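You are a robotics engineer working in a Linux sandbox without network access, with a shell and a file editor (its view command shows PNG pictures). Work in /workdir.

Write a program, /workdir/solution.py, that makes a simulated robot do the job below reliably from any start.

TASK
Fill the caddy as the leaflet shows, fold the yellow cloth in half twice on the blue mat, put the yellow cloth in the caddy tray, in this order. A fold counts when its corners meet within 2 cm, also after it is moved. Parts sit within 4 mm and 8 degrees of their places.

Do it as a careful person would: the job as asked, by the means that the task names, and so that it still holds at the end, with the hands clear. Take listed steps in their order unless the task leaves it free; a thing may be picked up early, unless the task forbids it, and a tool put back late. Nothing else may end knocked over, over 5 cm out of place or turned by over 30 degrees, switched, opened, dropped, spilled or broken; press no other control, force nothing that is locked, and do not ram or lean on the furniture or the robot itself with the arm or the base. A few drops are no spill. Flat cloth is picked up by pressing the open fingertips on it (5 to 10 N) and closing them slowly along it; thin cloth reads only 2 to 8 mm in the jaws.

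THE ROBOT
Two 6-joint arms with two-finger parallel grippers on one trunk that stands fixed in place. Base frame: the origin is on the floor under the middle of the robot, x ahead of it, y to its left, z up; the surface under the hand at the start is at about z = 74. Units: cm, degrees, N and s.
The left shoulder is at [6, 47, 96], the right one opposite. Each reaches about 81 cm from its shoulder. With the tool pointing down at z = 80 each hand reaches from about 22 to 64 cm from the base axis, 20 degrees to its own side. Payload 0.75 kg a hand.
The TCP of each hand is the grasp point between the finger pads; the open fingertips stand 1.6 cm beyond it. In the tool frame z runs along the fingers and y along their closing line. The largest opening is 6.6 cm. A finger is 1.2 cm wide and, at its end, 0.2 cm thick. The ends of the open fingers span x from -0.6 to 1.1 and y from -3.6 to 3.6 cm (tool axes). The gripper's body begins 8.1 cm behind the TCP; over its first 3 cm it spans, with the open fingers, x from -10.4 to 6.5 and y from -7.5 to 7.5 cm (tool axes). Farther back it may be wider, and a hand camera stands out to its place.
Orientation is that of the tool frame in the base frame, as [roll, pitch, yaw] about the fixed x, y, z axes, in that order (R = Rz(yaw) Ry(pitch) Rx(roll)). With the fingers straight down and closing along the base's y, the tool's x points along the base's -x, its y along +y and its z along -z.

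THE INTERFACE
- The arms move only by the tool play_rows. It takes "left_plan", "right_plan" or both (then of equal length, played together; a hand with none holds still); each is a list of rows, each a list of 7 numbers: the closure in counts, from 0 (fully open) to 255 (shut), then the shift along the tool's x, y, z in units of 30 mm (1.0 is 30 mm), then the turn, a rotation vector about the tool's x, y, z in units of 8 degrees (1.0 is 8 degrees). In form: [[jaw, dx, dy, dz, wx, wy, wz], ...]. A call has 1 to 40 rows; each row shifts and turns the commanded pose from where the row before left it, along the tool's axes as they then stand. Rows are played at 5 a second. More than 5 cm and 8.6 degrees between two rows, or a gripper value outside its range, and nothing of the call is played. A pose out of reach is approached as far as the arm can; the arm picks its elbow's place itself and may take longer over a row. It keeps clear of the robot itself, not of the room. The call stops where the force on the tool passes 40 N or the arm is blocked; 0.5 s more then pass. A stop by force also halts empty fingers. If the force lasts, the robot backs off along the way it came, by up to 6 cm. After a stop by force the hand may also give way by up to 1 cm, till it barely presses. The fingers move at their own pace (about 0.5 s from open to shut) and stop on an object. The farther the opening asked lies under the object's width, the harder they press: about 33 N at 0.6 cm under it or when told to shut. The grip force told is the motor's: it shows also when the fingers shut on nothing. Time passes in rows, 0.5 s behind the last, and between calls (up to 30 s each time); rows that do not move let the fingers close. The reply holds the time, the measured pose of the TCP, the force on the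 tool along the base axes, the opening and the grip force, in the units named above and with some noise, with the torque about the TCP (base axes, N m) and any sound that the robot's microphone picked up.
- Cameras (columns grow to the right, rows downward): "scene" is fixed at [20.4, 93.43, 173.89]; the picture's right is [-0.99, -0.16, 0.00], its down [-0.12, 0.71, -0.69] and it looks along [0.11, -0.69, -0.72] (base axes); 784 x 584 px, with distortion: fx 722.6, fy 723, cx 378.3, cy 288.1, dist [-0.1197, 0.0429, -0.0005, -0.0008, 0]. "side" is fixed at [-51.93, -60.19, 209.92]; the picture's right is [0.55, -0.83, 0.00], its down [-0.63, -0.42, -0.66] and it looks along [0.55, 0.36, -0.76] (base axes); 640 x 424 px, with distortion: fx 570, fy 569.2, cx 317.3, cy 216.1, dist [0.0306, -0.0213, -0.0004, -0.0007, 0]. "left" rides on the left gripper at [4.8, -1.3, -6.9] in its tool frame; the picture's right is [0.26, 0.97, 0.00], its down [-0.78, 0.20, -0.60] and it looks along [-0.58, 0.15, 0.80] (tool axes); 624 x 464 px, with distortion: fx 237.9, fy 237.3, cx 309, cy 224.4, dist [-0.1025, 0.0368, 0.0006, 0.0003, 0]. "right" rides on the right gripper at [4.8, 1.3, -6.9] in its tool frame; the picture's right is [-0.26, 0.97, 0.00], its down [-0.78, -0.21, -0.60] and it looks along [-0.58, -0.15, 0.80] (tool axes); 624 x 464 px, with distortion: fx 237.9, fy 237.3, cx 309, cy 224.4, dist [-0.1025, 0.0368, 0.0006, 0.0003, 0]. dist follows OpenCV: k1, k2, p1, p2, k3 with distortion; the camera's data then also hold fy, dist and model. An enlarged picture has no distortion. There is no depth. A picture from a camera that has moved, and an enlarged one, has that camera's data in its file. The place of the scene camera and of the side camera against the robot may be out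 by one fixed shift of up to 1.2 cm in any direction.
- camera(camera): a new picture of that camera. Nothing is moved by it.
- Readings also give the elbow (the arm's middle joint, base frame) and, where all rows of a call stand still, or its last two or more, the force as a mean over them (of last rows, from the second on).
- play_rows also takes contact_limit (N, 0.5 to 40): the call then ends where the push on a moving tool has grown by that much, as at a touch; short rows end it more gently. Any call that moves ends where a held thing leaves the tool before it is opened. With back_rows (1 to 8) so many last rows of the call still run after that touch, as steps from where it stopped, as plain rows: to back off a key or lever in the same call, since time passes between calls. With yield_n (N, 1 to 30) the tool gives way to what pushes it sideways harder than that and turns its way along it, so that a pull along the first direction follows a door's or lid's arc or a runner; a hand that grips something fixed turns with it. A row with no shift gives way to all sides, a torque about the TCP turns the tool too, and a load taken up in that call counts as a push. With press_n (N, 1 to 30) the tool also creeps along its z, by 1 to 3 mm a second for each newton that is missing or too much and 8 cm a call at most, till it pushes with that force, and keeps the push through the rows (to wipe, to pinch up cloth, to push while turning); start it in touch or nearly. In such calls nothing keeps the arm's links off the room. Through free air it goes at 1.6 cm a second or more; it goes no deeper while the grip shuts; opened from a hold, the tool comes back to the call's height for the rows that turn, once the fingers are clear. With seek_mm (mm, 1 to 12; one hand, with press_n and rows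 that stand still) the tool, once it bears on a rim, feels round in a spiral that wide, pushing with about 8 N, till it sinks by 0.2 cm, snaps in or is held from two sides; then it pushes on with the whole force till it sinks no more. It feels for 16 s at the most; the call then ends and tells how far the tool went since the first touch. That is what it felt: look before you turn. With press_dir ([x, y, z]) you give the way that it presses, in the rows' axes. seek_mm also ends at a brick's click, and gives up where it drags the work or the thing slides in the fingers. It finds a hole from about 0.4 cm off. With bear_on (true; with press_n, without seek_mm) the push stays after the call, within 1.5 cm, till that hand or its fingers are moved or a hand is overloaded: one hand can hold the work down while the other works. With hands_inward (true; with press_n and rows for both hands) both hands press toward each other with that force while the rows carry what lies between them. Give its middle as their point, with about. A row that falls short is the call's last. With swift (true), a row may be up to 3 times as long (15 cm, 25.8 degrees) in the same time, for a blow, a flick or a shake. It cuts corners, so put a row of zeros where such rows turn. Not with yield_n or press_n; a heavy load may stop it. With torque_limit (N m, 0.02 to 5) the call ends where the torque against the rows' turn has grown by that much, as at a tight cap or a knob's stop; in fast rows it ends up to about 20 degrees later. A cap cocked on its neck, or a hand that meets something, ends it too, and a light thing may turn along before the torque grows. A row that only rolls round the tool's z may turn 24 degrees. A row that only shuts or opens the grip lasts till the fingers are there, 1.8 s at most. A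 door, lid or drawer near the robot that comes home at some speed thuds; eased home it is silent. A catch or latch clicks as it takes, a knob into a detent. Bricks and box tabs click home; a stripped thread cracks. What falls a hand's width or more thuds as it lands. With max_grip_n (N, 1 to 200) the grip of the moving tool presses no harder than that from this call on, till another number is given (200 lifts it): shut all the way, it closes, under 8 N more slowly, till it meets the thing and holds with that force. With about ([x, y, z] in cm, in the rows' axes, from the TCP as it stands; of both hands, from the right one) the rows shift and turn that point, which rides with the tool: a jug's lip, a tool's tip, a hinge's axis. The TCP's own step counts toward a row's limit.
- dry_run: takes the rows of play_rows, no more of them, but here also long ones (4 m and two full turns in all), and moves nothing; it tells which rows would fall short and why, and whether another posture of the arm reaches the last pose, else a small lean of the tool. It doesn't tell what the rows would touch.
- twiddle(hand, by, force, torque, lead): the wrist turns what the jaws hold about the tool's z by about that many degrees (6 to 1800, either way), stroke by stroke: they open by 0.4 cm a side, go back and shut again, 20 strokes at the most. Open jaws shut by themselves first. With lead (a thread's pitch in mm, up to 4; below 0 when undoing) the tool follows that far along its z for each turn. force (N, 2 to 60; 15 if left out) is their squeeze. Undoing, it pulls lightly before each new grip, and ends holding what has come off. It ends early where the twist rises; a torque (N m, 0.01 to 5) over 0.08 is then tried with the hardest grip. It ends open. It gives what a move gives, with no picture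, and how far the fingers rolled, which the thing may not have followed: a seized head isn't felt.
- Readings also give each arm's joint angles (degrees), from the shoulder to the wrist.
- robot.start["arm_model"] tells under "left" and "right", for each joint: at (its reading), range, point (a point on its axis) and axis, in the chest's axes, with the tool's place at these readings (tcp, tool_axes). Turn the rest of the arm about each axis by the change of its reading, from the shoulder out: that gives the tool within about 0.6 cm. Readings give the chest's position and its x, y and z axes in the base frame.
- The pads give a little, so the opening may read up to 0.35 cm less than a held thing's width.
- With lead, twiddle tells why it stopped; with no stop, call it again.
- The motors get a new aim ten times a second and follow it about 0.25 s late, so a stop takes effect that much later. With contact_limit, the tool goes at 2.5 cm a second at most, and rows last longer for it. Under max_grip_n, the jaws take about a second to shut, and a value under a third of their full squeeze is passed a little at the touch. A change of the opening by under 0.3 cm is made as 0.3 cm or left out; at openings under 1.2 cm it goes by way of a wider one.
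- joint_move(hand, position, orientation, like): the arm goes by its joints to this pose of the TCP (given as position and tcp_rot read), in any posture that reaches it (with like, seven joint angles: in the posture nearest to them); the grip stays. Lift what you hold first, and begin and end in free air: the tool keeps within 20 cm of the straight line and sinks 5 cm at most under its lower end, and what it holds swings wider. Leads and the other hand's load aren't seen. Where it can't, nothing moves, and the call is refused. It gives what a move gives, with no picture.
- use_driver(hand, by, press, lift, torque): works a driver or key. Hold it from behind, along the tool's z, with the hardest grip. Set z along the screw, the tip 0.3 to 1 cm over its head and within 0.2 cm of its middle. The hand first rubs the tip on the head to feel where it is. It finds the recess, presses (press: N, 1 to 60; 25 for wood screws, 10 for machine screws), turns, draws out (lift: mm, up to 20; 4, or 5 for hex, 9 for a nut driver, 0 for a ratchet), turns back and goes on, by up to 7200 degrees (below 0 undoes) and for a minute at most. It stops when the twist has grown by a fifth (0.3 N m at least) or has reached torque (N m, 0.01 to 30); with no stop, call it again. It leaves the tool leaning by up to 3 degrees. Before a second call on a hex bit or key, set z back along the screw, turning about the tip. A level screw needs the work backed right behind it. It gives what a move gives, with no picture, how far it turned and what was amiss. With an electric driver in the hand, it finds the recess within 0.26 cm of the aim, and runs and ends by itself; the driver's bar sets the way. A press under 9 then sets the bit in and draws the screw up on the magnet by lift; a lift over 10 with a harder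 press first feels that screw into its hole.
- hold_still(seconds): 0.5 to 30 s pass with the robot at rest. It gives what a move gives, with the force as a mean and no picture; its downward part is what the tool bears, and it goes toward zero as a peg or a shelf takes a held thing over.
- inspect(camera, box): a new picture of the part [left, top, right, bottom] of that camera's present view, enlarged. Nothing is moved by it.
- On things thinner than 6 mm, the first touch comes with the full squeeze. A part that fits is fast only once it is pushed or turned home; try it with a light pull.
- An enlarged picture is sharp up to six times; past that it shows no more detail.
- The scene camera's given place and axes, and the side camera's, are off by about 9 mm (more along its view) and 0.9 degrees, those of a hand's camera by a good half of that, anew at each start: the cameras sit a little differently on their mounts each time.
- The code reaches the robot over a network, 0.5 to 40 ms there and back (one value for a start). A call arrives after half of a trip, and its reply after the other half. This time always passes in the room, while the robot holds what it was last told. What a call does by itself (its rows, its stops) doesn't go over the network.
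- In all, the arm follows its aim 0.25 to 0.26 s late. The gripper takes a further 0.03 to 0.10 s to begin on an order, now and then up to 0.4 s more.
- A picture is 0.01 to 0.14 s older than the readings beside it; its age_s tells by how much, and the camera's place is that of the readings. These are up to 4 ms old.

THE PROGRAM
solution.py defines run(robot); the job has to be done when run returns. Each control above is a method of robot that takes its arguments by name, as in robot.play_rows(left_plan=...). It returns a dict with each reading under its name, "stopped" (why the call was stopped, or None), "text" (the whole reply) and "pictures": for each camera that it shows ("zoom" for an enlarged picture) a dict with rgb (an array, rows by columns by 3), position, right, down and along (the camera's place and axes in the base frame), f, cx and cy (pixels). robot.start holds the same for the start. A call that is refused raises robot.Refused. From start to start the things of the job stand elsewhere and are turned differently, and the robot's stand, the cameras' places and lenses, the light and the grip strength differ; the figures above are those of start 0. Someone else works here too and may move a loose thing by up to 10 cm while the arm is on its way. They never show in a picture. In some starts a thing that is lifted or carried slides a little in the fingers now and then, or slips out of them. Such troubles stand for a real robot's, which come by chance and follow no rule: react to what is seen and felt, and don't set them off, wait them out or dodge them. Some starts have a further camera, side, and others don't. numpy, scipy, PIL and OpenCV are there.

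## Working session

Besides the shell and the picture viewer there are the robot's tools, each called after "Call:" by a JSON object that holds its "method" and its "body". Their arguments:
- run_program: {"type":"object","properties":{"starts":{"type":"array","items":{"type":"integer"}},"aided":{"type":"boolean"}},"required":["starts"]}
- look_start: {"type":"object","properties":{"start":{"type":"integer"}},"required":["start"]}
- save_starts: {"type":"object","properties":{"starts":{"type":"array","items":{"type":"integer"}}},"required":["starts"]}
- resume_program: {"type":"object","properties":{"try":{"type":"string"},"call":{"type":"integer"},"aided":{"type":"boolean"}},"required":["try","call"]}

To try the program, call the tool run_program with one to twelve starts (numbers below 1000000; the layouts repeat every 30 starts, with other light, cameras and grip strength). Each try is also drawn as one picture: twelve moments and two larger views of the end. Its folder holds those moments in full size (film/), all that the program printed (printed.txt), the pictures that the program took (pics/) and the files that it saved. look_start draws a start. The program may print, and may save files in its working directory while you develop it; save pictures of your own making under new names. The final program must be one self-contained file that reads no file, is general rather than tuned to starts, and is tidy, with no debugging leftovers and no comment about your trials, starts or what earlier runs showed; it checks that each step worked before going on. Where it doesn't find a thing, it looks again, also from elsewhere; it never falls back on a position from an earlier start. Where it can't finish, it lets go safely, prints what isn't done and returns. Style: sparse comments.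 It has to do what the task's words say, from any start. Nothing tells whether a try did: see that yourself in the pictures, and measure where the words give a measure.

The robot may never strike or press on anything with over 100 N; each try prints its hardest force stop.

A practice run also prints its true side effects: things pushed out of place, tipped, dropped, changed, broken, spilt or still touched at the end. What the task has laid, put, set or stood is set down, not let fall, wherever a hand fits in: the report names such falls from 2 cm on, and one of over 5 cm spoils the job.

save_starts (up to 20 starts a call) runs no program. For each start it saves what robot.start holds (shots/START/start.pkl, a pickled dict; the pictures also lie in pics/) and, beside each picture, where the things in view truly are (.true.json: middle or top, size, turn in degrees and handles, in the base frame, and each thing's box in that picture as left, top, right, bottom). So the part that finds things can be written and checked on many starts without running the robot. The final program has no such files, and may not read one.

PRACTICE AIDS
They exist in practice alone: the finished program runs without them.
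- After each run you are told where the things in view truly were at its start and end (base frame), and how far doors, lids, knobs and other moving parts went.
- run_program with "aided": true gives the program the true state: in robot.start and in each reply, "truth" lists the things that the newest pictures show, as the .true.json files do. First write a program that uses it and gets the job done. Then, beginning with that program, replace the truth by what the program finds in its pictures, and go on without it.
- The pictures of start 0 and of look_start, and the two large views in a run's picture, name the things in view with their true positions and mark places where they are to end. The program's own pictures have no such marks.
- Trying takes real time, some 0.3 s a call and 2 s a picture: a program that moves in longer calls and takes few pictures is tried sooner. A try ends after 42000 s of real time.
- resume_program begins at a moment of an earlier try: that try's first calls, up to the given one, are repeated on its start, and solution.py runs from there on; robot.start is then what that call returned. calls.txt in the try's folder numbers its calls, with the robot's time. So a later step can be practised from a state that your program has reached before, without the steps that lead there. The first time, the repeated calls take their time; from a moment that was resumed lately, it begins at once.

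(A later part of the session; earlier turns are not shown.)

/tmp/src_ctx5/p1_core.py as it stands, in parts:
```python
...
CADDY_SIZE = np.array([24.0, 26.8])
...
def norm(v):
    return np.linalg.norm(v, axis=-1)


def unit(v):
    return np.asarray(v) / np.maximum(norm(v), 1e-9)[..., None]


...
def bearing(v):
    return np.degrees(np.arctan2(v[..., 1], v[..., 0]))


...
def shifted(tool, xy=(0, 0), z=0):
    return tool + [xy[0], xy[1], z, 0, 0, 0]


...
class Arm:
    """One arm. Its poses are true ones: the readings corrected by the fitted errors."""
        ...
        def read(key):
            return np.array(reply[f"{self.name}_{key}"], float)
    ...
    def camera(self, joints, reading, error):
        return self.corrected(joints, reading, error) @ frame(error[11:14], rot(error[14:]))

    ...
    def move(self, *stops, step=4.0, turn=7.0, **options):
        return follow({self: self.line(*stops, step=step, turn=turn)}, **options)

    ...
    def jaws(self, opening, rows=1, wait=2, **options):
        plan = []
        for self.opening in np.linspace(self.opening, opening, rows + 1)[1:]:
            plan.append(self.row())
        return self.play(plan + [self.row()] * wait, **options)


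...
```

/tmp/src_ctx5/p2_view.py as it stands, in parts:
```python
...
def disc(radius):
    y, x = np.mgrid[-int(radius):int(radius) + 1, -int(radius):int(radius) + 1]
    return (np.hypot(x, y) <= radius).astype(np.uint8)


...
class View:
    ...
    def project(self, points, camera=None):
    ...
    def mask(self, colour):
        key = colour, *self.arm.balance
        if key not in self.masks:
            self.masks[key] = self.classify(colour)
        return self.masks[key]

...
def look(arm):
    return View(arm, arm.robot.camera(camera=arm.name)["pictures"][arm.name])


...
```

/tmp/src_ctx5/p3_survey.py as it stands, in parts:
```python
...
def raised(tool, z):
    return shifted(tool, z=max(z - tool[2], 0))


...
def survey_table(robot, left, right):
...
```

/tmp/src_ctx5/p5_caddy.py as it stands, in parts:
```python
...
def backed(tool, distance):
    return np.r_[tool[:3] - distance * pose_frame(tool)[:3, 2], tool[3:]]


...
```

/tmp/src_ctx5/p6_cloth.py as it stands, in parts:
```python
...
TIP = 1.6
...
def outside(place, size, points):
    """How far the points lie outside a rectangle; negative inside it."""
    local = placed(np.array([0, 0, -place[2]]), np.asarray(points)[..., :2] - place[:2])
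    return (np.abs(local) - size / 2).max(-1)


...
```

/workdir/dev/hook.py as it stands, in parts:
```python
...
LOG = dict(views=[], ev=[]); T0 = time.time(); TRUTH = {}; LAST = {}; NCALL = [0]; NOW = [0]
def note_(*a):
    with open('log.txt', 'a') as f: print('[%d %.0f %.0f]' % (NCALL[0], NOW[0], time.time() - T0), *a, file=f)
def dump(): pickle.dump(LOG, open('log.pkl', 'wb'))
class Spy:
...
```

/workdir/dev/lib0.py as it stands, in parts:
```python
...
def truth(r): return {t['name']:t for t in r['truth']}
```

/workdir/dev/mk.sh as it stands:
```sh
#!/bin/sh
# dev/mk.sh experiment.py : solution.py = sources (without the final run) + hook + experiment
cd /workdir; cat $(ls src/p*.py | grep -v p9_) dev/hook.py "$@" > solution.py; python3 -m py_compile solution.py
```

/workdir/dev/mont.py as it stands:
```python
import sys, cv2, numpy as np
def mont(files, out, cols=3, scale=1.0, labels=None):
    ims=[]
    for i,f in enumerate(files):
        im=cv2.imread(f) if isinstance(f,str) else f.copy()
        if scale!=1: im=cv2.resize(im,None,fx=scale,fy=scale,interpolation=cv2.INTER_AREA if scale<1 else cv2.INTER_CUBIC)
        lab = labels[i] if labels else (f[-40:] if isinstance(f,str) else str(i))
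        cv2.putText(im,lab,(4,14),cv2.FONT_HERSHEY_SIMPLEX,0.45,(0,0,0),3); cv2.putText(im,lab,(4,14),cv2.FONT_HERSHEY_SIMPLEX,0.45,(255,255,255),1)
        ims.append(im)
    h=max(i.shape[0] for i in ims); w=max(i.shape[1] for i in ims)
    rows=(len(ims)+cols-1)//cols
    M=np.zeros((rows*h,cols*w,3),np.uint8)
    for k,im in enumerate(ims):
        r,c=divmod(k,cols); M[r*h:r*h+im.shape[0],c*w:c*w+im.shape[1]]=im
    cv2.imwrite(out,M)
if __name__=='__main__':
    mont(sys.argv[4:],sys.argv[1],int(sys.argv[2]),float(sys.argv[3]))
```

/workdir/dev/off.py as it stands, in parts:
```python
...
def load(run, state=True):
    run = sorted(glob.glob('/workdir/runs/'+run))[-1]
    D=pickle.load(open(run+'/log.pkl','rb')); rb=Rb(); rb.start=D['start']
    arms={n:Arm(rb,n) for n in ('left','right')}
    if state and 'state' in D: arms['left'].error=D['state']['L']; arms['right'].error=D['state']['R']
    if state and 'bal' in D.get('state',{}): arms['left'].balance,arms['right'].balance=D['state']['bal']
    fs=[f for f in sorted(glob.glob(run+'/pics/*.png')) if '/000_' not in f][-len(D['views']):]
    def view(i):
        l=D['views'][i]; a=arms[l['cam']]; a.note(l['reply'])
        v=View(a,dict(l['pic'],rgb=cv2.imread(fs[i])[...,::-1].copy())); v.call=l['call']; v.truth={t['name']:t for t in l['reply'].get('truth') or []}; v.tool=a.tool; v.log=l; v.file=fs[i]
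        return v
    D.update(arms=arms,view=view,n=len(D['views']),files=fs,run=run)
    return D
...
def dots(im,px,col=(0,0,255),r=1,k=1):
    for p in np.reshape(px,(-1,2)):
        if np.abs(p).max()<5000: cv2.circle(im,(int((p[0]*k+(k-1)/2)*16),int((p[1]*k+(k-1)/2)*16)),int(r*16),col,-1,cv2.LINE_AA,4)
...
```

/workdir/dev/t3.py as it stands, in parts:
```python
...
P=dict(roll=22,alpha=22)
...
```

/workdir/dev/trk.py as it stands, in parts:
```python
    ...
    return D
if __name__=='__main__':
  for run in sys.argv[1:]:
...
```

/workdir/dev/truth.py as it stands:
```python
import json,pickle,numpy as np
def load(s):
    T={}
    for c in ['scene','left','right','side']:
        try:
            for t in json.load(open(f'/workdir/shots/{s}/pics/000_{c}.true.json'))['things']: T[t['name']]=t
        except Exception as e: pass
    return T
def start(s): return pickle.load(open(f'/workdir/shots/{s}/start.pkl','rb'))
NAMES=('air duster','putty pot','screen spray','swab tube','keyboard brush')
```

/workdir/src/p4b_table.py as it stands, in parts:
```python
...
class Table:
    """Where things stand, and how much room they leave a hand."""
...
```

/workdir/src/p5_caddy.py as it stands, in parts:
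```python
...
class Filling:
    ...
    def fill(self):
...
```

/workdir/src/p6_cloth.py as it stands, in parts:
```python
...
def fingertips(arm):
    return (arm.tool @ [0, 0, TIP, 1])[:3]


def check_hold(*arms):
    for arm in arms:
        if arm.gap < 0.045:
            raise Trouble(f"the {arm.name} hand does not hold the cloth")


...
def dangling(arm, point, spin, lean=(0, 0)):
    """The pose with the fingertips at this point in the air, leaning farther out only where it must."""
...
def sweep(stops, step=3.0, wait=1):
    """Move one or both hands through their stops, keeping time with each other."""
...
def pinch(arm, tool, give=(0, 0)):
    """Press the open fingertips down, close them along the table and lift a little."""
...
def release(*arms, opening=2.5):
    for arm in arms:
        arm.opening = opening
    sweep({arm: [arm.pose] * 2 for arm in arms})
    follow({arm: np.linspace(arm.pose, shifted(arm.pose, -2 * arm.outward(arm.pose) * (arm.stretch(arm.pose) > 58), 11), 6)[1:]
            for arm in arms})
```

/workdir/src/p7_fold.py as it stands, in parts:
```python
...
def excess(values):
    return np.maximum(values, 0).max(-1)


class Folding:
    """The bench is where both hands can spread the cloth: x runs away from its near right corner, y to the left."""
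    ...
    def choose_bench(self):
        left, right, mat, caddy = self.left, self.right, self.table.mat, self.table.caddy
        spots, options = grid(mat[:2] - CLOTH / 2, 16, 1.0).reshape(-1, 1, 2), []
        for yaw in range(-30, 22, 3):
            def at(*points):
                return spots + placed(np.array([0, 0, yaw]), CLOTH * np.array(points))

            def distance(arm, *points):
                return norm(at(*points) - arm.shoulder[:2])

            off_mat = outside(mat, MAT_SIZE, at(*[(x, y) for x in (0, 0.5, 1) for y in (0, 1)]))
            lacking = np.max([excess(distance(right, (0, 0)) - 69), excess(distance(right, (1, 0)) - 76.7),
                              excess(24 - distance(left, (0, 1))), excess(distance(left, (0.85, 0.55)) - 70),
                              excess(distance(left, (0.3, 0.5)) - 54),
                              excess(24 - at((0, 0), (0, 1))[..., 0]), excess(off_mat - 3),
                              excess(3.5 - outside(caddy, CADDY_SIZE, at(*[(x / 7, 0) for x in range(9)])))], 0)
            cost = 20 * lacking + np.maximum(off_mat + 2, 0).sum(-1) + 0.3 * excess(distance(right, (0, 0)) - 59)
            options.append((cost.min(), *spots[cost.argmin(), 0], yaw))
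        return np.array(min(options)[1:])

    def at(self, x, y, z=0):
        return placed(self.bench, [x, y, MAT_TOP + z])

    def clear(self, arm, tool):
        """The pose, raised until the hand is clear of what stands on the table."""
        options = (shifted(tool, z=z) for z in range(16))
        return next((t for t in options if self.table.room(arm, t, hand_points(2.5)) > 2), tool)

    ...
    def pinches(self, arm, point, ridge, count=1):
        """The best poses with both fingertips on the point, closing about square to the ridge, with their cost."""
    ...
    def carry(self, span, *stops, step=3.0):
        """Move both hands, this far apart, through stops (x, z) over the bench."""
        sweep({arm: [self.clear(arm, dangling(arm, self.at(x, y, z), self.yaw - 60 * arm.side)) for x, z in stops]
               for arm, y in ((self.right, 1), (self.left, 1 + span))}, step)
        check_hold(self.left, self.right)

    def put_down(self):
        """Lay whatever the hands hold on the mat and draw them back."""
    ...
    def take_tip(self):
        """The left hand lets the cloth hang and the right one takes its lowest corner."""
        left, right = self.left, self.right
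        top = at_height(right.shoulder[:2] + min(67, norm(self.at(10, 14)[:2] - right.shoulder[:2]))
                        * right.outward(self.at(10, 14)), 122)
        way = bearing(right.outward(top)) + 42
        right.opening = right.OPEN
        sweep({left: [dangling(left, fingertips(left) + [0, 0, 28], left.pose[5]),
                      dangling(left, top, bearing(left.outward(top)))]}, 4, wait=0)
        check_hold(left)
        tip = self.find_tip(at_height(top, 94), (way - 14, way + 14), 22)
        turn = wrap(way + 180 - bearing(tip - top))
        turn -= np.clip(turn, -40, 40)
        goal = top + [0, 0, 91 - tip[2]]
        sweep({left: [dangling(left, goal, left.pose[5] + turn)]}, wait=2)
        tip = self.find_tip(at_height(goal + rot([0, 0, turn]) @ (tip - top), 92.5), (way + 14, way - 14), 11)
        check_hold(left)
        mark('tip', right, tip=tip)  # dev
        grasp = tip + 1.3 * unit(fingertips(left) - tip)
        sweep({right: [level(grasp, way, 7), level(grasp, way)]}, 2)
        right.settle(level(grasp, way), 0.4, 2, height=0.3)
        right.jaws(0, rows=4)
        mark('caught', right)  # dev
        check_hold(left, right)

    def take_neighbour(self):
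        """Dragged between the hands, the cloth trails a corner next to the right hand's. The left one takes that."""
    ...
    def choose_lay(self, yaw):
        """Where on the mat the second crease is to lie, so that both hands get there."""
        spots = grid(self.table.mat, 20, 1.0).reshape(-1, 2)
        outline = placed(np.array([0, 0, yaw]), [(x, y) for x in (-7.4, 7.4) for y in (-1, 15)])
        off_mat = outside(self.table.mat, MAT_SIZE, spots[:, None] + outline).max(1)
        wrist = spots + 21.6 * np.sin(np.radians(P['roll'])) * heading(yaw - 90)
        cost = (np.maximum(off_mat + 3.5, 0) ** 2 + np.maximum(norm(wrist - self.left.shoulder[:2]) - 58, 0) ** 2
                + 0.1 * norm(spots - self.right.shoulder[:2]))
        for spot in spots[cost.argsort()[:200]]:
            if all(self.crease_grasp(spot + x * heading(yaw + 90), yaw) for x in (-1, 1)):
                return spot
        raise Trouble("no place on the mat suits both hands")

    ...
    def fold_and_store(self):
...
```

View /workdir/view/a.png

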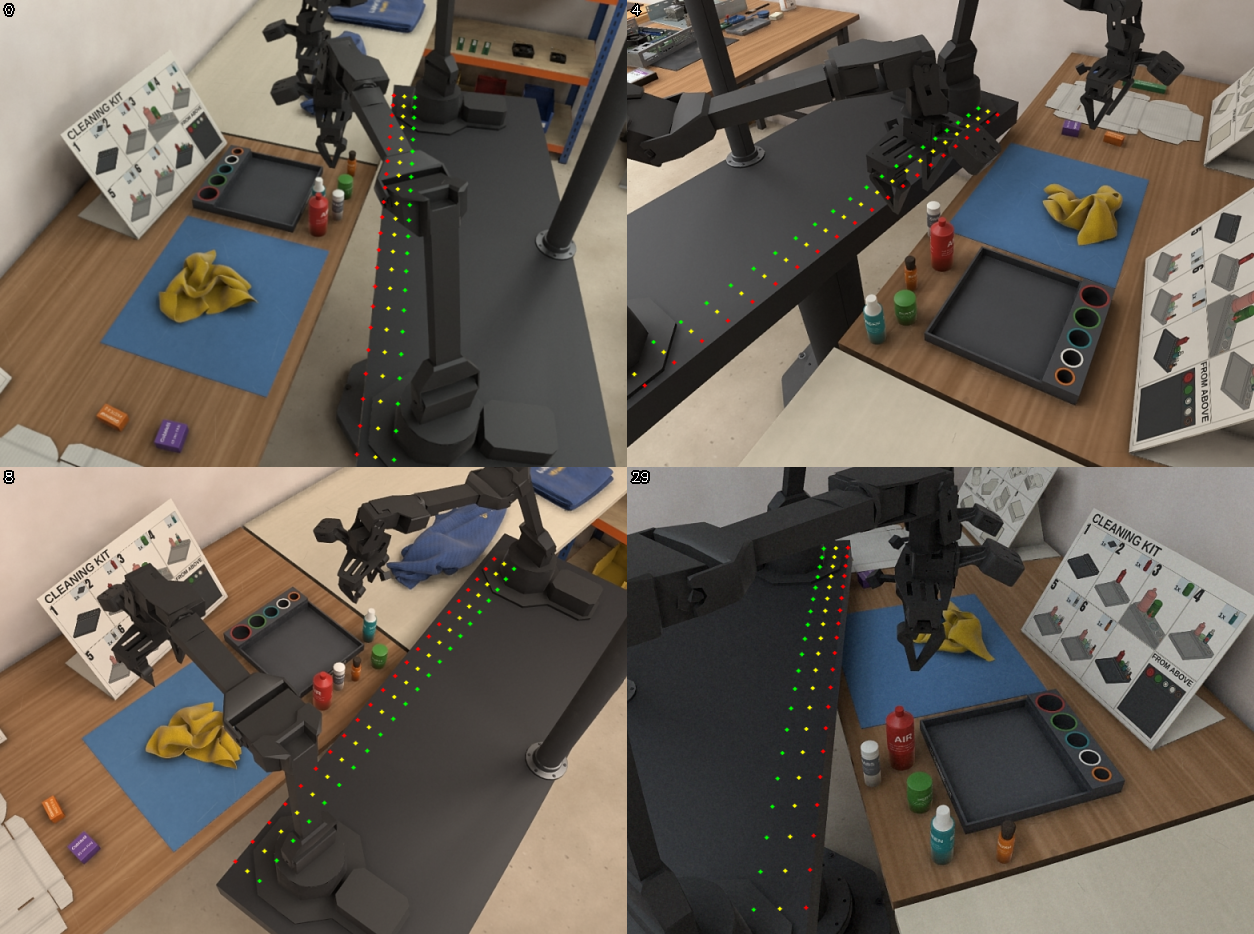

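```bash
cd /workdir && cat > dev/ed.py <<'E'
def ed(f,*pairs):
    f='/workdir/'+f; s=open(f).read()
    for a,b in zip(pairs[::2],pairs[1::2]):
        if isinstance(a,tuple):
            i=s.index(a[0]); j=s.index(a[1],i) if a[1] else len(s); s=s[:i]+b+s[j:]
        else:
            assert s.count(a)==1,(s.count(a),a); s=s.replace(a,b)
    open(f,'w').write(s)
E
python3 - <<'E'
exec(open('/workdir/dev/ed.py').read())
ed('src/p7_fold.py',
('            lacking = np.max(','            cost = 20'),'''            lean = np.clip((distance(right, (0, 0)) - 57) / 10, 0, 1)
            lacking = np.max([excess(distance(right, (0, 0)) - 68), excess(distance(right, (0.7, 0)) - 77),
                              excess(24 - distance(left, (0, 1))), excess(distance(left, (0.85, 0.55)) - 70),
                              excess(distance(left, (0.3, 0.5)) - 54), excess(off_mat - 3),
                              excess(28 + 3 * lean - at((0, 0))[..., 0]), excess(28 - at((0, 1))[..., 0]),
                              excess(3.5 - outside(caddy, CADDY_SIZE, at(*[(x / 7, 0) for x in range(8)])))], 0)
''',
('        sweep({arm: [self.clear(arm, dangling(arm, self.at(x, y, z)','        check_hold(self.left, self.right)'),'''        left, right = self.left, self.right
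        rights = [self.clear(right, dangling(right, self.at(x, 1, z), self.yaw + 60)) for x, z in stops]
        lefts = [dangling(left, backed(shifted(tool, span * self.across), -TIP)[:3], self.yaw - 60) for tool in rights]
        sweep({right: rights, left: lefts}, step)
''',
'''        check_hold(self.left, self.right)

    def put_down''','''        check_hold(left, right)

    def put_down''',
'''                + 0.1 * norm(spots - self.right.shoulder[:2]))''','''                + np.maximum(reach - 71, 0) ** 2 + 0.1 * reach
                + 0.1 * np.maximum(10 - outside(self.table.caddy, CADDY_SIZE, spots), 0) ** 2)''',
'''        cost = (np.maximum(off_mat + 3.5''','''        reach = norm(spots - self.right.shoulder[:2])
        cost = (np.maximum(off_mat + 3.5''')
E
python3 dev/t3.py | sed -n '1p;3p;5p;7p;9p;11p;12p;13p;15p;21p;22p;24p;28p;29p;30p'
cat >> dev/hook.py <<'E'
ROBOT = []; LOG['marks'] = []; CYCLE = [0]; P = {}
def mark(tag, arm=None, **kw):
    if arm is not None: look(arm)
    t = TRUTH.get('yellow cloth') or {}
    if arm is not None and t and t['at'] != NCALL[0] or tag in SHOTS: ROBOT[0].camera(camera='scene'); t = TRUTH.get('yellow cloth') or {}
    LOG['views'][-1]['tag'] = '%d %s' % (CYCLE[0], tag)
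    LOG['marks'].append(dict(kw, tag=tag, cycle=CYCLE[0], call=NCALL[0], t=NOW[0], view=len(LOG['views']) - 1, P=dict(P), arm=arm and arm.name,
        c=np.array(t.get('own_corners', np.zeros((4, 3)))), open=t.get('lies_open'), top=t.get('top_z'), fresh=t.get('at') == NCALL[0],
        **{a.name: dict(tool=a.tool, gap=float(a.gap), force=a.force) for a in ROBOT[1:]}))
    note_('MARK', tag, *['%.2f' % a.gap for a in ROBOT[1:]], kw)
SHOTS = set()
E
cat > dev/y1.py <<'E'
import traceback
SHOTS = {'caught', 'hung', 'hung2', 'over'}
def run(robot):
    robot = Spy(robot); L, R = Arm(robot, 'left'), Arm(robot, 'right'); ROBOT[:] = robot, L, R
    rng = np.random.default_rng(); out = []
    try:
        s = survey_table(robot, L, R); table = Table(s)
        LOG['state'] = dict(L=L.error, R=R.error, mat=s.mat, caddy=s.caddy, bal=(L.balance, R.balance))
        try: Filling(table).fill()
        except Trouble as e:
            print(e)
            for a in (L, R): a.jaws(6.6); a.move(raised(a.pose, 95))
        LOG['state']['caddy_end'] = table.caddy; note_('FILLED')
        F = Folding(table); LOG['state']['bench'] = F.bench
        while time.time() - T0 < LIMIT:
            CYCLE[0] += 1
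            P.update({k: rng.choice(v) for k, v in CHOICES.items()})
            try:
                F.fold_and_store(); out.append('ok')
                back(F)
            except Trouble as e:
                mark('fail', None, why=str(e)); out.append(LOG['marks'][-2]['tag'] if len(LOG['marks']) > 1 else str(e))
                try: F.put_down()
                except Trouble as e: note_('PUTDOWN', e)
    except Exception: print(traceback.format_exc()[-600:])
    finally: dump(); print(*out, 't', NOW[0], round(time.time() - T0))
def back(F):
    R = F.right; c = np.array(TRUTH['yellow cloth']['own_corners']); mid = np.array(TRUTH['yellow cloth']['centre'][:2]); c = c[c[:, 2].argmax(), :2]; way = unit(mid - c)
    tool = F.pinches(R, c + 4 * way, bearing(way))[0][1]; R.opening = 3.5; sweep({R: [shifted(tool, z=10)]}); n = len(LOG['marks']); pinch(R, shifted(tool, z=.6)); del LOG['marks'][n:]
    sweep({R: [dangling(R, p, 60) for p in (fingertips(R) + [0, 0, 40], F.at(8, 10, 42), F.at(10, 12, 20), F.at(8, 9, 7))]}, 4); release(R)
LIMIT = 900
CHOICES = dict(depth=[1.1], alpha=[22], out=[1.5], bias1=[0.3], skew=[0], bias2=[0.2], run=[19], skim=[10.3], roll=[22], low=[1.8], speed=[4], push=[3], deep=[1.4])
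E
dev/mk.sh dev/y1.py
```

```text
0 [32.  3. -9.] off -3 take [(0, 45), (0, -45)] put [(8, 68), (0, -68)] lay [10. -7.] (36, 12) L 56 True off -3.5 up 0.0
2 [29.  7.  0.] off -4 take [(4, 45), (0, -45)] put [(12, 68), (0, -68)] lay [13. -6.] (36, 12) L 53 True off -4.0 up 0.0
4 [29. 19.  0.] off -2 take [(32, 77), (0, -45)] put [(44, 68), (0, -68)] lay [ 18. -11.] (42, 12) L 43 True off -0.6 up 0.0
6 [31. 13.  3.] off -4 take [(20, 45), (0, -45)] put [(28, 68), (0, -68)] lay [14. -8.] (42, 12) L 48 True off -3.7 up 1.0
8 [30. 18. -3.] off 0 the right hand does not reach the cloth up 7.0
10 [32. 16. -3.] off -1 take [(28, 45), (0, -45)] put [(36, 60), (0, -68)] lay [ 19. -10.] (42, 22) L 48 True off -1.1 up 0.0
11 [39.  8. -3.] off -3 take [(20, 45), (0, -45)] put [(27, 68), (0, -68)] lay [14. -8.] (42, 22) L 57 True off -2.7 up 2.0
12 [37.  3. 12.] off -3 take [(4, 45), (0, -45)] put [(15, 68), (0, -68)] lay [10. -7.] (42, 22) L 56 True off -3.8 up 1.0
14 [29.  5.  3.] off -4 take [(0, 45), (0, -45)] put [(7, 68), (0, -68)] lay [13. -8.] (36, 12) L 53 True off -3.6 up 2.0
20 [31. -9. -3.] off -2 take [(0, 45), (0, -45)] put [(0, 68), (0, -68)] lay [-2. -9.] (30, 32) L 57 True off -2.2 up 0.0
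21 [31. 13.  0.] off -3 take [(20, 45), (0, -45)] put [(32, 68), (0, -68)] lay [14. -8.] (42, 12) L 46 True off -3.4 up 4.0
23 [30. -4.  3.] off -4 take [(0, 45), (0, -45)] put [(0, 68), (0, -68)] lay [ 7. -7.] (42, 32) L 55 True off -3.9 up 1.0
27 [30.  8.  3.] off -3 take [(8, 45), (0, -45)] put [(15, 68), (0, -68)] lay [13. -7.] (42, 12) L 50 True off -4.2 up 4.0
28 [37. 13. -9.] off -0 take [(28, 45), (0, -45)] put [(36, 68), (0, -68)] lay [ 19. -10.] (42, 22) L 56 True off -0.1 up 0.0
29 [30.  5.  6.] off -2 take [(0, 45), (0, -45)] put [(8, 68), (0, -68)] lay [14. -7.] (36, 12) L 51 True off -3.9 up 6.0
```

Call:
{"method": "run_program", "body": {"starts": [3], "aided": true}}

```text
start 3: the program ran to its end; ended at 536 s after 331 calls; force stops 0; side effects: none; picture: runs/031_start3/film.png
truly, at the start (base frame, cm): air duster middle [35.4, -9.6, 79.9], turned -48.0 degrees; putty pot middle [40.9, -32.1, 76.8], turned 31.0 degrees; screen spray middle [34.1, -31.0, 79.3], turned 139.0 degrees; swab tube middle [34.9, -16.8, 78.0], turned 86.0 degrees; keyboard brush middle [39.1, -23.8, 77.8], turned 15.0 degrees; yellow cloth middle [51.5, 12.3, 76.4], its own corners [[41.8, 14.9, 74.8], [46.1, 10.9, 74.3], [57.7, 3.2, 74.4], [49.9, 22.2, 74.3]], 22% lying open; blue mat top [48.1, 19.7, 74.2], turned -87.0 degrees; caddy tray top [52.1, -15.1, 74.4], turned -87.0 degrees; caddy middle [55.1, -14.9, 75.5], turned -87.0 degrees
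truly, at the end (base frame, cm): air duster middle [64.0, -6.5, 80.3], turned -86.0 degrees; putty pot middle [64.1, -11.9, 77.2], turned -31.0 degrees; screen spray middle [64.3, -16.7, 79.7], turned 141.0 degrees; swab tube middle [64.6, -21.2, 78.4], turned 95.0 degrees; keyboard brush middle [64.6, -25.0, 78.2], turned -84.0 degrees; yellow cloth middle [46.3, 14.5, 76.2], its own corners [[41.4, 22.3, 74.3], [40.2, 20.3, 74.8], [57.9, 20.2, 75.3], [50.5, 8.1, 74.3]], 24% lying open; blue mat top [48.1, 19.7, 74.2], turned -87.0 degrees; caddy tray top [50.9, -15.7, 74.4], turned -88.0 degrees; caddy middle [53.9, -15.6, 75.5], turned -88.0 degrees; fan carton middle [40.6, 52.8, 75.2], turned -80.0 degrees; paste carton middle [52.5, 54.0, 75.1], turned -3.0 degrees
truly, parts that move: white spares box right side turns from 90 (shut) to 0 (open) degrees: 0 at the start, 0 to 0 on the way, 0 at the end; white spares box right back ear turns from 90 (shut) to 0 (open) degrees: 0 at the start, 0 to 0 on the way, 0 at the end; white spares box right lid wing turns from 90 (shut) to 0 (open) degrees: 0 at the start, 0 to 0 on the way, 0 at the end; white spares box back wall turns from 90 (shut) to 0 (open) degrees: -0 at the start, -0 to -0 on the way, -0 at the end; white spares box right front ear turns from 90 (shut) to 0 (open) degrees: -0 at the start, -0 to -0 on the way, -0 at the end; white spares box inner wall turns from 90 (shut) to 0 (open) degrees: 0 at the start, 0 to 0 on the way, 0 at the end; white spares box wall top turns from 90 (shut) to 0 (open) degrees: -0 at the start, -0 to -0 on the way, -0 at the end; white spares box front wall turns from 90 (shut) to 0 (open) degrees: -0 at the start, -0 to -0 on the way, -0 at the end
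corners pinched caught caught t 536.5 909
```

```bash
cd /workdir && sed -n '/FILLED/,$p' runs/031_start3/log.txt | sed 's/array//g; s/np.float64//g' | cut -c1-200; cat > dev/tg.py <<'E'
import sys
exec(open('/workdir/dev/off.py').read())
# tg.py RUNGLOB tags cols [cycles] [full]: crops round the cloth for tagged views
import re
def crop(im,w):
    h=cv2.cvtColor(cv2.GaussianBlur(im,(0,0),1.5),cv2.COLOR_BGR2HSV)
    m=cv2.morphologyEx(cv2.inRange(h,(20,165,50),(30,255,255)),cv2.MORPH_OPEN,disc(2)); n,lab,st,_=cv2.connectedComponentsWithStats(cv2.dilate(m,disc(8)))
    x,y,bw,bh=st[1+st[1:,4].argmax(),:4] if n>1 and 'full' not in sys.argv else (0,0,im.shape[1],im.shape[0]); b=[x,y,x+bw,y+bh]; r=max(bw,bh,90)*(.5 if 'full' in sys.argv else .56); k=w/2/r
    return cv2.warpAffine(cv2.GaussianBlur(im,(0,0),max(.3,.4/k)),np.array([[k,0,w/2-k*(b[0]+b[2])/2],[0,k,w/2-k*(b[1]+b[3])/2]]),(w,w),flags=cv2.INTER_CUBIC)
cols=int(sys.argv[3]); w=min(1200//cols,400); ims=[]; tags=[]
for run in sorted(glob.glob('/workdir/runs/'+sys.argv[1]+('' if '_' in sys.argv[1] else '*'))):
    D=load(run.split('/')[-1])
    for m in D['marks']:
        if re.fullmatch(sys.argv[2],m['tag']) and (len(sys.argv)<5 or sys.argv[4] in ('all','full') or str(m['cycle']) in sys.argv[4].split(',') or '%s.%d'%(run.split('start')[-1],m['cycle']) in sys.argv[4].split(',')):
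            ims.append(crop(cv2.imread(D['files'][m['view']]),w)); tags.append('%s.%d %s'%(run.split('start')[-1],m['cycle'],m['tag']))
mont(ims[:48],'/workdir/view/a.png',cols,1,tags); print(len(ims))
E
python3 dev/tg.py 031 'corners|caught|trail|hung' 6
```

```text
[166 268 252] FILLED
[170 273 256] MARK corners 6.61 6.61 {'corners': ([[44.67,  8.3 ],
       [41.97, 14.75]]), 'angles': ([[133.25,  96.53],
       [139.66,  77.71]]), 'width': (6.992317212484001), 'area': (195.45749999999998)}
[175 280 267] MARK pressed 4.03 6.61 {'tool': ([46.52,  8.04, 75.75,  0.  ,  0.  , 44.2 ])}
[178 284 282] MARK pinched 0.38 6.61 {}
[189 301 330] MARK tip 0.35 6.61 {'tip': ([45.92,  5.79, 90.7 ])}
[193 306 341] MARK caught 0.35 0.17 {}
[200 319 381] MARK trail 6.55 0.17 {'span': (28.098541340259054), 'corner': ([50.6, 22.6]), 'angles': ([118.81, 112.52]), 'far': (25.28515224450187)}
[205 325 395] MARK pressed 6.58 0.17 {'tool': ([49.31, 22.42, 75.75,  0.  ,  0.  ,  7.91])}
[208 329 405] MARK pinched 0.12 0.17 {}
[212 334 419] MARK hung 0.12 0.17 {}
[219 347 437] MARK corners 6.53 2.49 {'corners': ([[38.  ,  1.08],
       [40.4 , 29.58]]), 'angles': ([[ 94.47, 146.86],
       [ 80.14, 124.69]]), 'width': (28.600874112516216), 'area': (608.8275)}
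[219 347 437] MARK fail 6.53 2.49 {'why': 'the cloth does not lie open'}
[221 349 439] MARK corners 6.53 2.49 {'corners': ([[38.  ,  0.88],
       [40.25, 29.53]]), 'angles': ([[ 97.77, 137.78],
       [ 79.64, 121.61]]), 'width': (28.73821497588185), 'area': (639.9)}
[227 356 452] MARK pressed 4.03 2.49 {'tool': ([59.45, 24.55, 75.75,  3.92,  0.8 , 11.49])}
[230 364 474] MARK pinched 0.29 2.49 {}
[241 382 532] MARK tip 0.26 6.61 {'tip': ([36.64,  8.96, 91.3 ])}
[245 387 544] MARK caught 0.26 0.17 {}
[252 399 581] MARK trail 6.61 0.14 {'span': (28.812090263321476), 'corner': ([50.45, 21.7 ]), 'angles': ([102.31, 103.96]), 'far': (24.32381199029794)}
[257 405 592] MARK pressed 6.55 0.14 {'tool': ([ 49.15,  21.84,  75.75,   0.  ,  -0.  , 353.77])}
[258 406 595] STOP play_rows stopped in row 2 (left hand): the held thing left the tool; the commanded pose is now the measured one
[261 410 603] MARK pinched 0.00 0.14 {}
[261 410 603] MARK fail 0.00 0.14 {'why': 'the left hand does not hold the cloth'}
[271 428 630] MARK corners 6.58 2.44 {'corners': ([[34.79,  9.36],
       [32.16, 26.99]]), 'angles': ([[113.03, 107.26],
       [118.96,  92.96]]), 'width': (17.819406555775082), 'area': (378.5175)}
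[276 434 641] MARK pressed 4.00 2.44 {'tool': ([32.4 , 19.51, 75.75,  0.  ,  0.  , 17.69])}
[279 442 672] MARK pinched 0.17 2.44 {}
[290 461 717] MARK tip 0.20 6.61 {'tip': ([35.66,  1.47, 91.9 ])}
[294 466 726] MARK caught 0.20 0.00 {}
[294 466 726] MARK fail 0.20 0.00 {'why': 'the right hand does not hold the cloth'}
[301 484 761] MARK corners 6.61 0.00 {'corners': ([[35.15, 13.18],
       [37.47, 24.05]]), 'angles': ([[167.9 , 140.26],
       [124.9 , 132.07]]), 'width': (11.120757618076208), 'area': (207.045)}
[306 491 771] MARK pressed 3.97 0.00 {'tool': ([  47.05,   24.18,   75.75,   -0.  ,   -0.  , -119.5 ])}
[309 500 796] MARK pinched 0.20 0.00 {}
[320 516 852] MARK tip 0.17 6.58 {'tip': ([47.59, 25.41, 82.3 ])}
[326 523 875] MARK caught 0.17 0.00 {}
[326 523 875] MARK fail 0.17 0.00 {'why': 'the right hand does not hold the cloth'}
12
```

View /workdir/view/a.png

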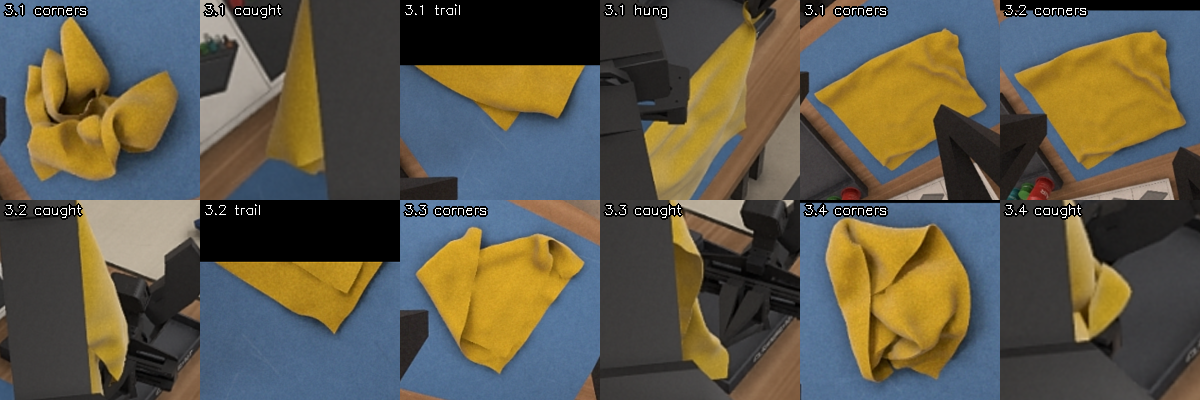

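```bash
cd /workdir && cat > dev/mk_show.py <<'E'
import sys,re
exec(open('/workdir/dev/off.py').read())
np.set_printoptions(precision=1)
def tips(m,a): return (m[a]['tool']@[0,0,1.6,1])[:3]
def fmt(v): return re.sub(r'\s+',' ',str(np.round(v,1).tolist() if not isinstance(v,(str,type(None))) else v)).replace(', ',',')
STD=('tag','cycle','call','t','view','P','arm','c','open','top','fresh','left','right')
if __name__=='__main__':
  for run in sorted(glob.glob('/workdir/runs/'+sys.argv[1]+('' if '_' in sys.argv[1] else '*'))):
    for m in pickle.load(open(run+'/log.pkl','rb'))['marks']:
        if re.fullmatch(sys.argv[2],m['tag']) and (len(sys.argv)<4 or str(m['cycle']) in sys.argv[3].split(',') or '%s.%d'%(run.split('start')[-1],m['cycle']) in sys.argv[3].split(',')):
            print('%s.%d'%(run.split('start')[-1],m['cycle']),m['tag'],'v%d'%m['view'],*[k+'='+fmt(v) for k,v in m.items() if k not in STD],'c',fmt(m['c']),'L',fmt(tips(m,'left')),'R',fmt(tips(m,'right')))
E
mv dev/mk_show.py dev/ms.py; python3 dev/ms.py 031 'tip|caught|hung'; python3 dev/ms.py 031 'corners|trail|pressed|pinched' 2;  python3 dev/ms.py 031 'tip' | cut -d' ' -f3
```

```text
3.1 tip v65 tip=[45.9,5.8,90.7] c [[40.7,12.2,102.1],[40.3,10.8,119.1],[43.4,9.4,96.0],[46.9,7.4,90.0]] L [39.2,11.3,119.9] R [45.1,-3.1,92.2]
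3.1 caught v67 c [[40.8,12.0,102.1],[40.3,10.8,119.1],[43.4,9.3,96.0],[45.9,7.0,89.8]] L [39.2,11.3,119.9] R [45.5,7.9,92.1]
3.1 hung v73 c [[27.4,29.6,103.3],[32.2,29.6,83.0],[28.3,2.3,82.4],[27.3,1.6,105.3]] L [28.2,28.0,104.7] R [28.1,3.7,104.7]
3.2 tip v82 tip=[36.6,9.0,91.3] c [[39.2,12.6,114.8],[33.9,9.3,98.2],[36.6,9.1,90.4],[45.7,8.7,104.1]] L [39.0,11.1,122.2] R [37.2,-1.2,92.8]
3.2 caught v84 c [[39.2,12.6,114.8],[33.9,9.4,98.2],[36.7,9.5,90.4],[46.0,8.8,104.2]] L [39.0,11.1,122.2] R [36.3,10.7,92.5]
3.3 tip v97 tip=[35.7,1.5,91.9] c [[41.1,13.3,116.1],[35.8,11.6,96.8],[32.9,6.5,92.2],[40.3,15.3,104.2]] L [39.0,11.1,122.3] R [36.6,-2.4,93.1]
3.3 caught v99 c [[41.1,13.3,116.1],[35.8,11.6,96.8],[32.9,6.5,92.2],[40.2,15.3,104.2]] L [39.0,11.1,122.3] R [35.6,3.5,92.9]
3.4 tip v107 tip=[47.6,25.4,82.3] c [[31.4,13.9,100.0],[38.6,14.1,113.2],[39.5,10.9,114.5],[45.2,3.9,92.8]] L [39.0,11.2,114.4] R [41.4,-11.3,92.8]
3.4 caught v109 c [[31.4,13.9,100.0],[38.6,14.1,113.2],[39.5,10.9,114.5],[45.2,3.9,92.7]] L [39.0,11.2,114.4] R [46.5,10.9,85.8]
3.2 corners v75 corners=[[38.0,0.9],[40.2,29.5]] angles=[[97.8,137.8],[79.6,121.6]] width=28.7 area=639.9 c [[55.5,31.0,74.8],[43.0,29.9,74.3],[38.4,1.6,74.3],[64.4,5.7,74.3]] L [45.2,21.3,105.5] R [31.7,-27.9,96.3]
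3.2 pressed v76 tool=[59.5,24.5,75.7,3.9,0.8,11.5] c [[56.0,31.2,74.7],[43.0,29.9,74.3],[38.4,1.6,74.3],[64.5,5.6,74.3]] L [59.8,24.4,74.5] R [31.7,-27.9,96.3]
3.2 pinched v77 c [[55.8,30.8,74.4],[42.9,30.0,74.3],[38.4,1.7,74.5],[66.2,7.1,74.4]] L [59.3,24.6,75.8] R [31.7,-27.9,96.3]
3.2 trail v86 span=28.8 corner=[50.4,21.7] angles=[102.3,104.0] far=24.3 c [[37.0,37.0,74.5],[50.6,21.9,74.8],[33.2,2.5,78.5],[47.6,24.0,75.4]] L [51.3,20.2,96.8] R [33.8,4.0,77.3]
3.2 pressed v87 tool=[49.2,21.8,75.8,0.0,-0.0,353.8] c [[37.0,37.0,74.5],[50.6,21.9,74.8],[33.2,2.5,78.5],[47.6,24.0,75.4]] L [49.4,21.8,74.2] R [33.8,4.0,77.3]
3.2 pinched v88 c [[37.0,37.0,74.5],[48.4,22.3,77.1],[33.2,2.6,78.4],[47.6,23.9,75.4]] L [49.4,21.8,77.1] R [33.8,4.0,77.3]
v65
v82
v97
v107
```

```bash
cd /workdir && cat > dev/vw.py <<'E'
exec(open('/workdir/dev/off.py').read())
# vw.py RUN ids cols [mask colour]: views with true cloth corners
D=load(sys.argv[1]+('' if '_' in sys.argv[1] else '*')); ids=[int(i) for i in sys.argv[2].split(',')]; cols=int(sys.argv[3]); ims=[]
for i in ids:
    im=cv2.imread(D['files'][i]); l=D['views'][i]
    if l['cam'] in D['arms']:
        v=D['view'](i)
        if len(sys.argv)>4: cv2.drawContours(im,cv2.findContours(np.uint8(v.mask(sys.argv[4])),cv2.RETR_LIST,cv2.CHAIN_APPROX_NONE)[0],-1,(255,0,255),1)
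        if 'yellow cloth' in v.truth: dots(im,v.project(np.array(v.truth['yellow cloth']['own_corners'])),(0,0,255),3)
    w=1200//cols; ims.append(cv2.resize(im,(w,w*3//4),interpolation=cv2.INTER_AREA))
mont(ims,'/workdir/view/a.png',cols,1,[str(i) for i in ids])
E
python3 dev/vw.py 031 63,64,93,94,95,96,103,104,105,106,87,88 4 yellow
```

```text
(no output)
```

View /workdir/view/a.png

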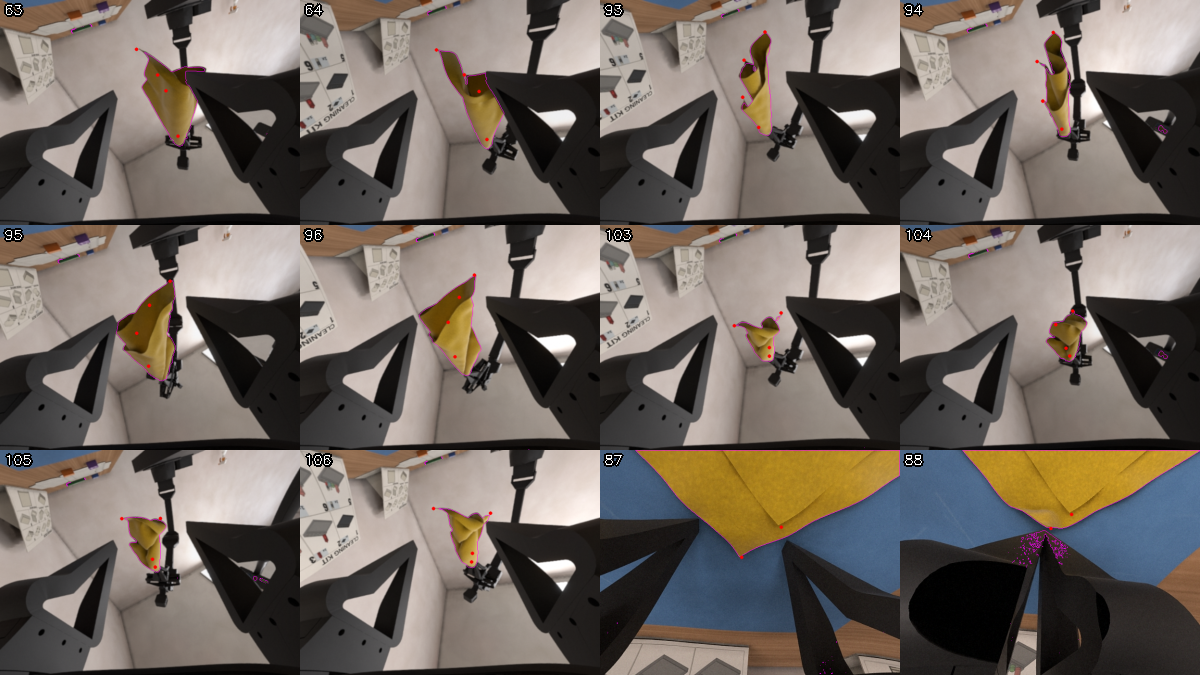

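```bash
cd /workdir && python3 dev/vw.py 031 72,73,75 3; python3 dev/ms.py 031 'trail|pinched|corners' 1 | tail -3
```

```text
3.1 trail v69 span=28.1 corner=[50.6,22.6] angles=[118.8,112.5] far=25.3 c [[48.2,23.1,74.3],[35.5,32.4,74.3],[50.4,15.4,74.3],[32.8,2.1,78.5]] L [51.3,19.8,96.9] R [33.6,3.9,77.3]
3.1 pinched v71 c [[46.9,21.7,75.0],[35.5,32.3,74.3],[50.4,15.3,74.3],[32.8,2.1,78.5]] L [49.0,22.6,76.1] R [33.6,3.9,77.3]
3.1 corners v74 corners=[[38.0,1.1],[40.4,29.6]] angles=[[94.5,146.9],[80.1,124.7]] width=28.6 area=608.8 c [[55.5,31.0,74.8],[43.0,29.9,74.3],[38.4,1.6,74.3],[64.4,5.7,74.3]] L [38.8,15.0,101.5] R [31.7,-27.9,96.3]
```

View /workdir/view/a.png

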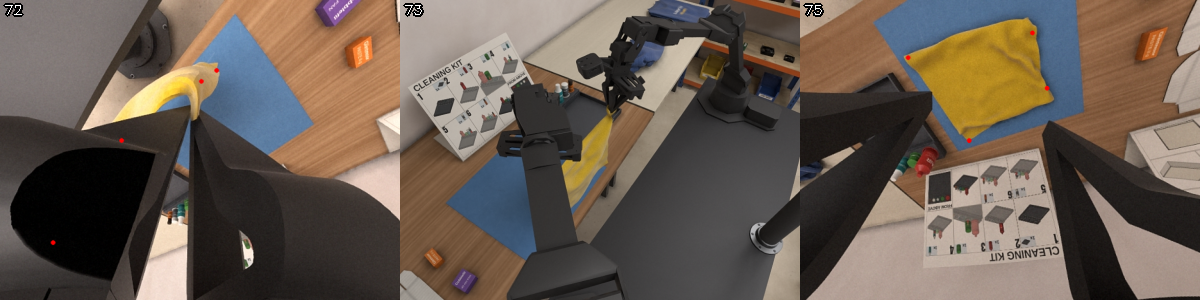

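```bash
cd /workdir && python3 - <<'E'
exec(open('/workdir/dev/off.py').read())
D=load('031*')
print([(round(m['area']),m['open'],round(m['area']/m['open'])) for m in D['marks'] if m['tag']=='corners'])
for r in ('015*','016*','017*','018*','021*','031*'):
    D=pickle.load(open(glob.glob('runs/'+r)[0]+'/log.pkl','rb'))
    C=np.array([t['own_corners'] for l in D['views'] for t in l['reply'].get('truth') or [] if t['name']=='yellow cloth'])
    print(r,norm(C-np.roll(C,-1,1)).max(0),norm(C-np.roll(C,-2,1)).max(0)[:2],max(t['lies_open'] for l in D['views'] for t in l['reply'].get('truth') or [] if t['name']=='yellow cloth'))
E
grep -h "hung AB\|laid away\| at " runs/01[5-8]*/log.txt | cut -c1-170 | head -20
```

```text
[(195, 0.22, 888), (609, 0.72, 846), (640, 0.72, 889), (379, 0.42, 901), (207, 0.23, 900)]
015* [29.09 26.87 29.16 24.71] [37.41 36.59] 0.84
016* [29.   25.85 27.9  25.8 ] [35.69 36.83] 0.73
017* [28.83 17.35 28.44 26.71] [35.23 35.5 ] 0.71
018* [29.   28.32 29.4  26.  ] [39.95 38.98] 0.73
021* [29.   27.25 29.28 27.16] [40.12 38.82] 0.73
031* [21.63 28.67 28.32 28.17] [34.94 36.13] 0.75
[4 264 9] pinch at left [  49.81   13.15   75.75   -0.     -0.   -120.02] [ 0.21 -0.04  0.59]
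[26 298 99] at [ 64.7   25.75 101.97] [ 60.22  -0.5  101.82] 0.19 0.15
[28 302 112] at [37.25 30.55 77.21] [33.13  4.03 77.55] 0.19 0.15
[34 309 130] pinch at left [51.71 22.28 75.75  0.   -0.   -0.73] [ 0.09 -0.01  0.44]
[39 321 160] at [ 66.11  23.84 103.57] [ 61.71  -0.11 103.29] 0.22 0.15
[40 321 161] SHOT hung AB True [[62.9, -3.6, 79.9], [66.2, 24.7, 77.7], [66.1, 21.7, 104.4], [62.1, -1.6, 102.8]] 0.13 104.7 {}
[41 324 171] at [37.55 29.53 76.38] [33.33  4.76 77.07] 0.25 0.15
[2 321 152] at [ 31.48  29.25 104.38] [ 27.6    5.05 104.42] 0.25 0.15
[3 321 153] SHOT hung AB True [[26.4, 2.5, 81.4], [29.0, 31.0, 79.3], [31.9, 27.2, 104.7], [27.9, 3.7, 104.0]] 0.12 105.6 {}
[4 324 162] at [61.23 24.9  78.88] [56.6   0.71 79.3 ] 0.25 0.15
[5 324 163] SHOT laid away True [[37.7, 0.5, 74.4], [39.9, 29.2, 75.0], [61.5, 22.6, 79.3], [56.9, -0.9, 78.9]] 0.71 80.5 {}
[11 336 174] pinch at right [38.85  1.89 75.74  4.67  3.76 38.84] [0.02 0.15 0.48]
[16 346 192] pinch at left [ 41.57  28.71  75.75   0.    -0.   -49.93] [ 0.01 -0.07  0.41]
[20 364 235] at [ 32.22  31.02 102.59] [ 27.75   4.64 101.99] 0.0 0.19
[22 367 243] at [50.63 28.31 88.11] [46.69  2.07 88.89] 0.0 0.19
[24 370 254] at [36.91 30.36 75.46] [32.94  4.05 75.37] 0.0 0.19
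[7 337 35] pinch at right [39.79  1.81 75.73  7.7   4.66 31.17] [0.04 0.12 0.43]
[14 352 69] pinch at left [ 40.88  26.55  75.75   0.    -0.   -45.64] [-0.05  0.01  0.38]
[21 363 96] pinch at left [ 40.28  26.55  75.75   0.    -0.   -45.64] [ 0.11 -0.02  0.45]
[29 374 126] pinch at left [ 39.68  26.35  75.75   0.    -0.   -45.64] [0.04 0.05 0.28]
```

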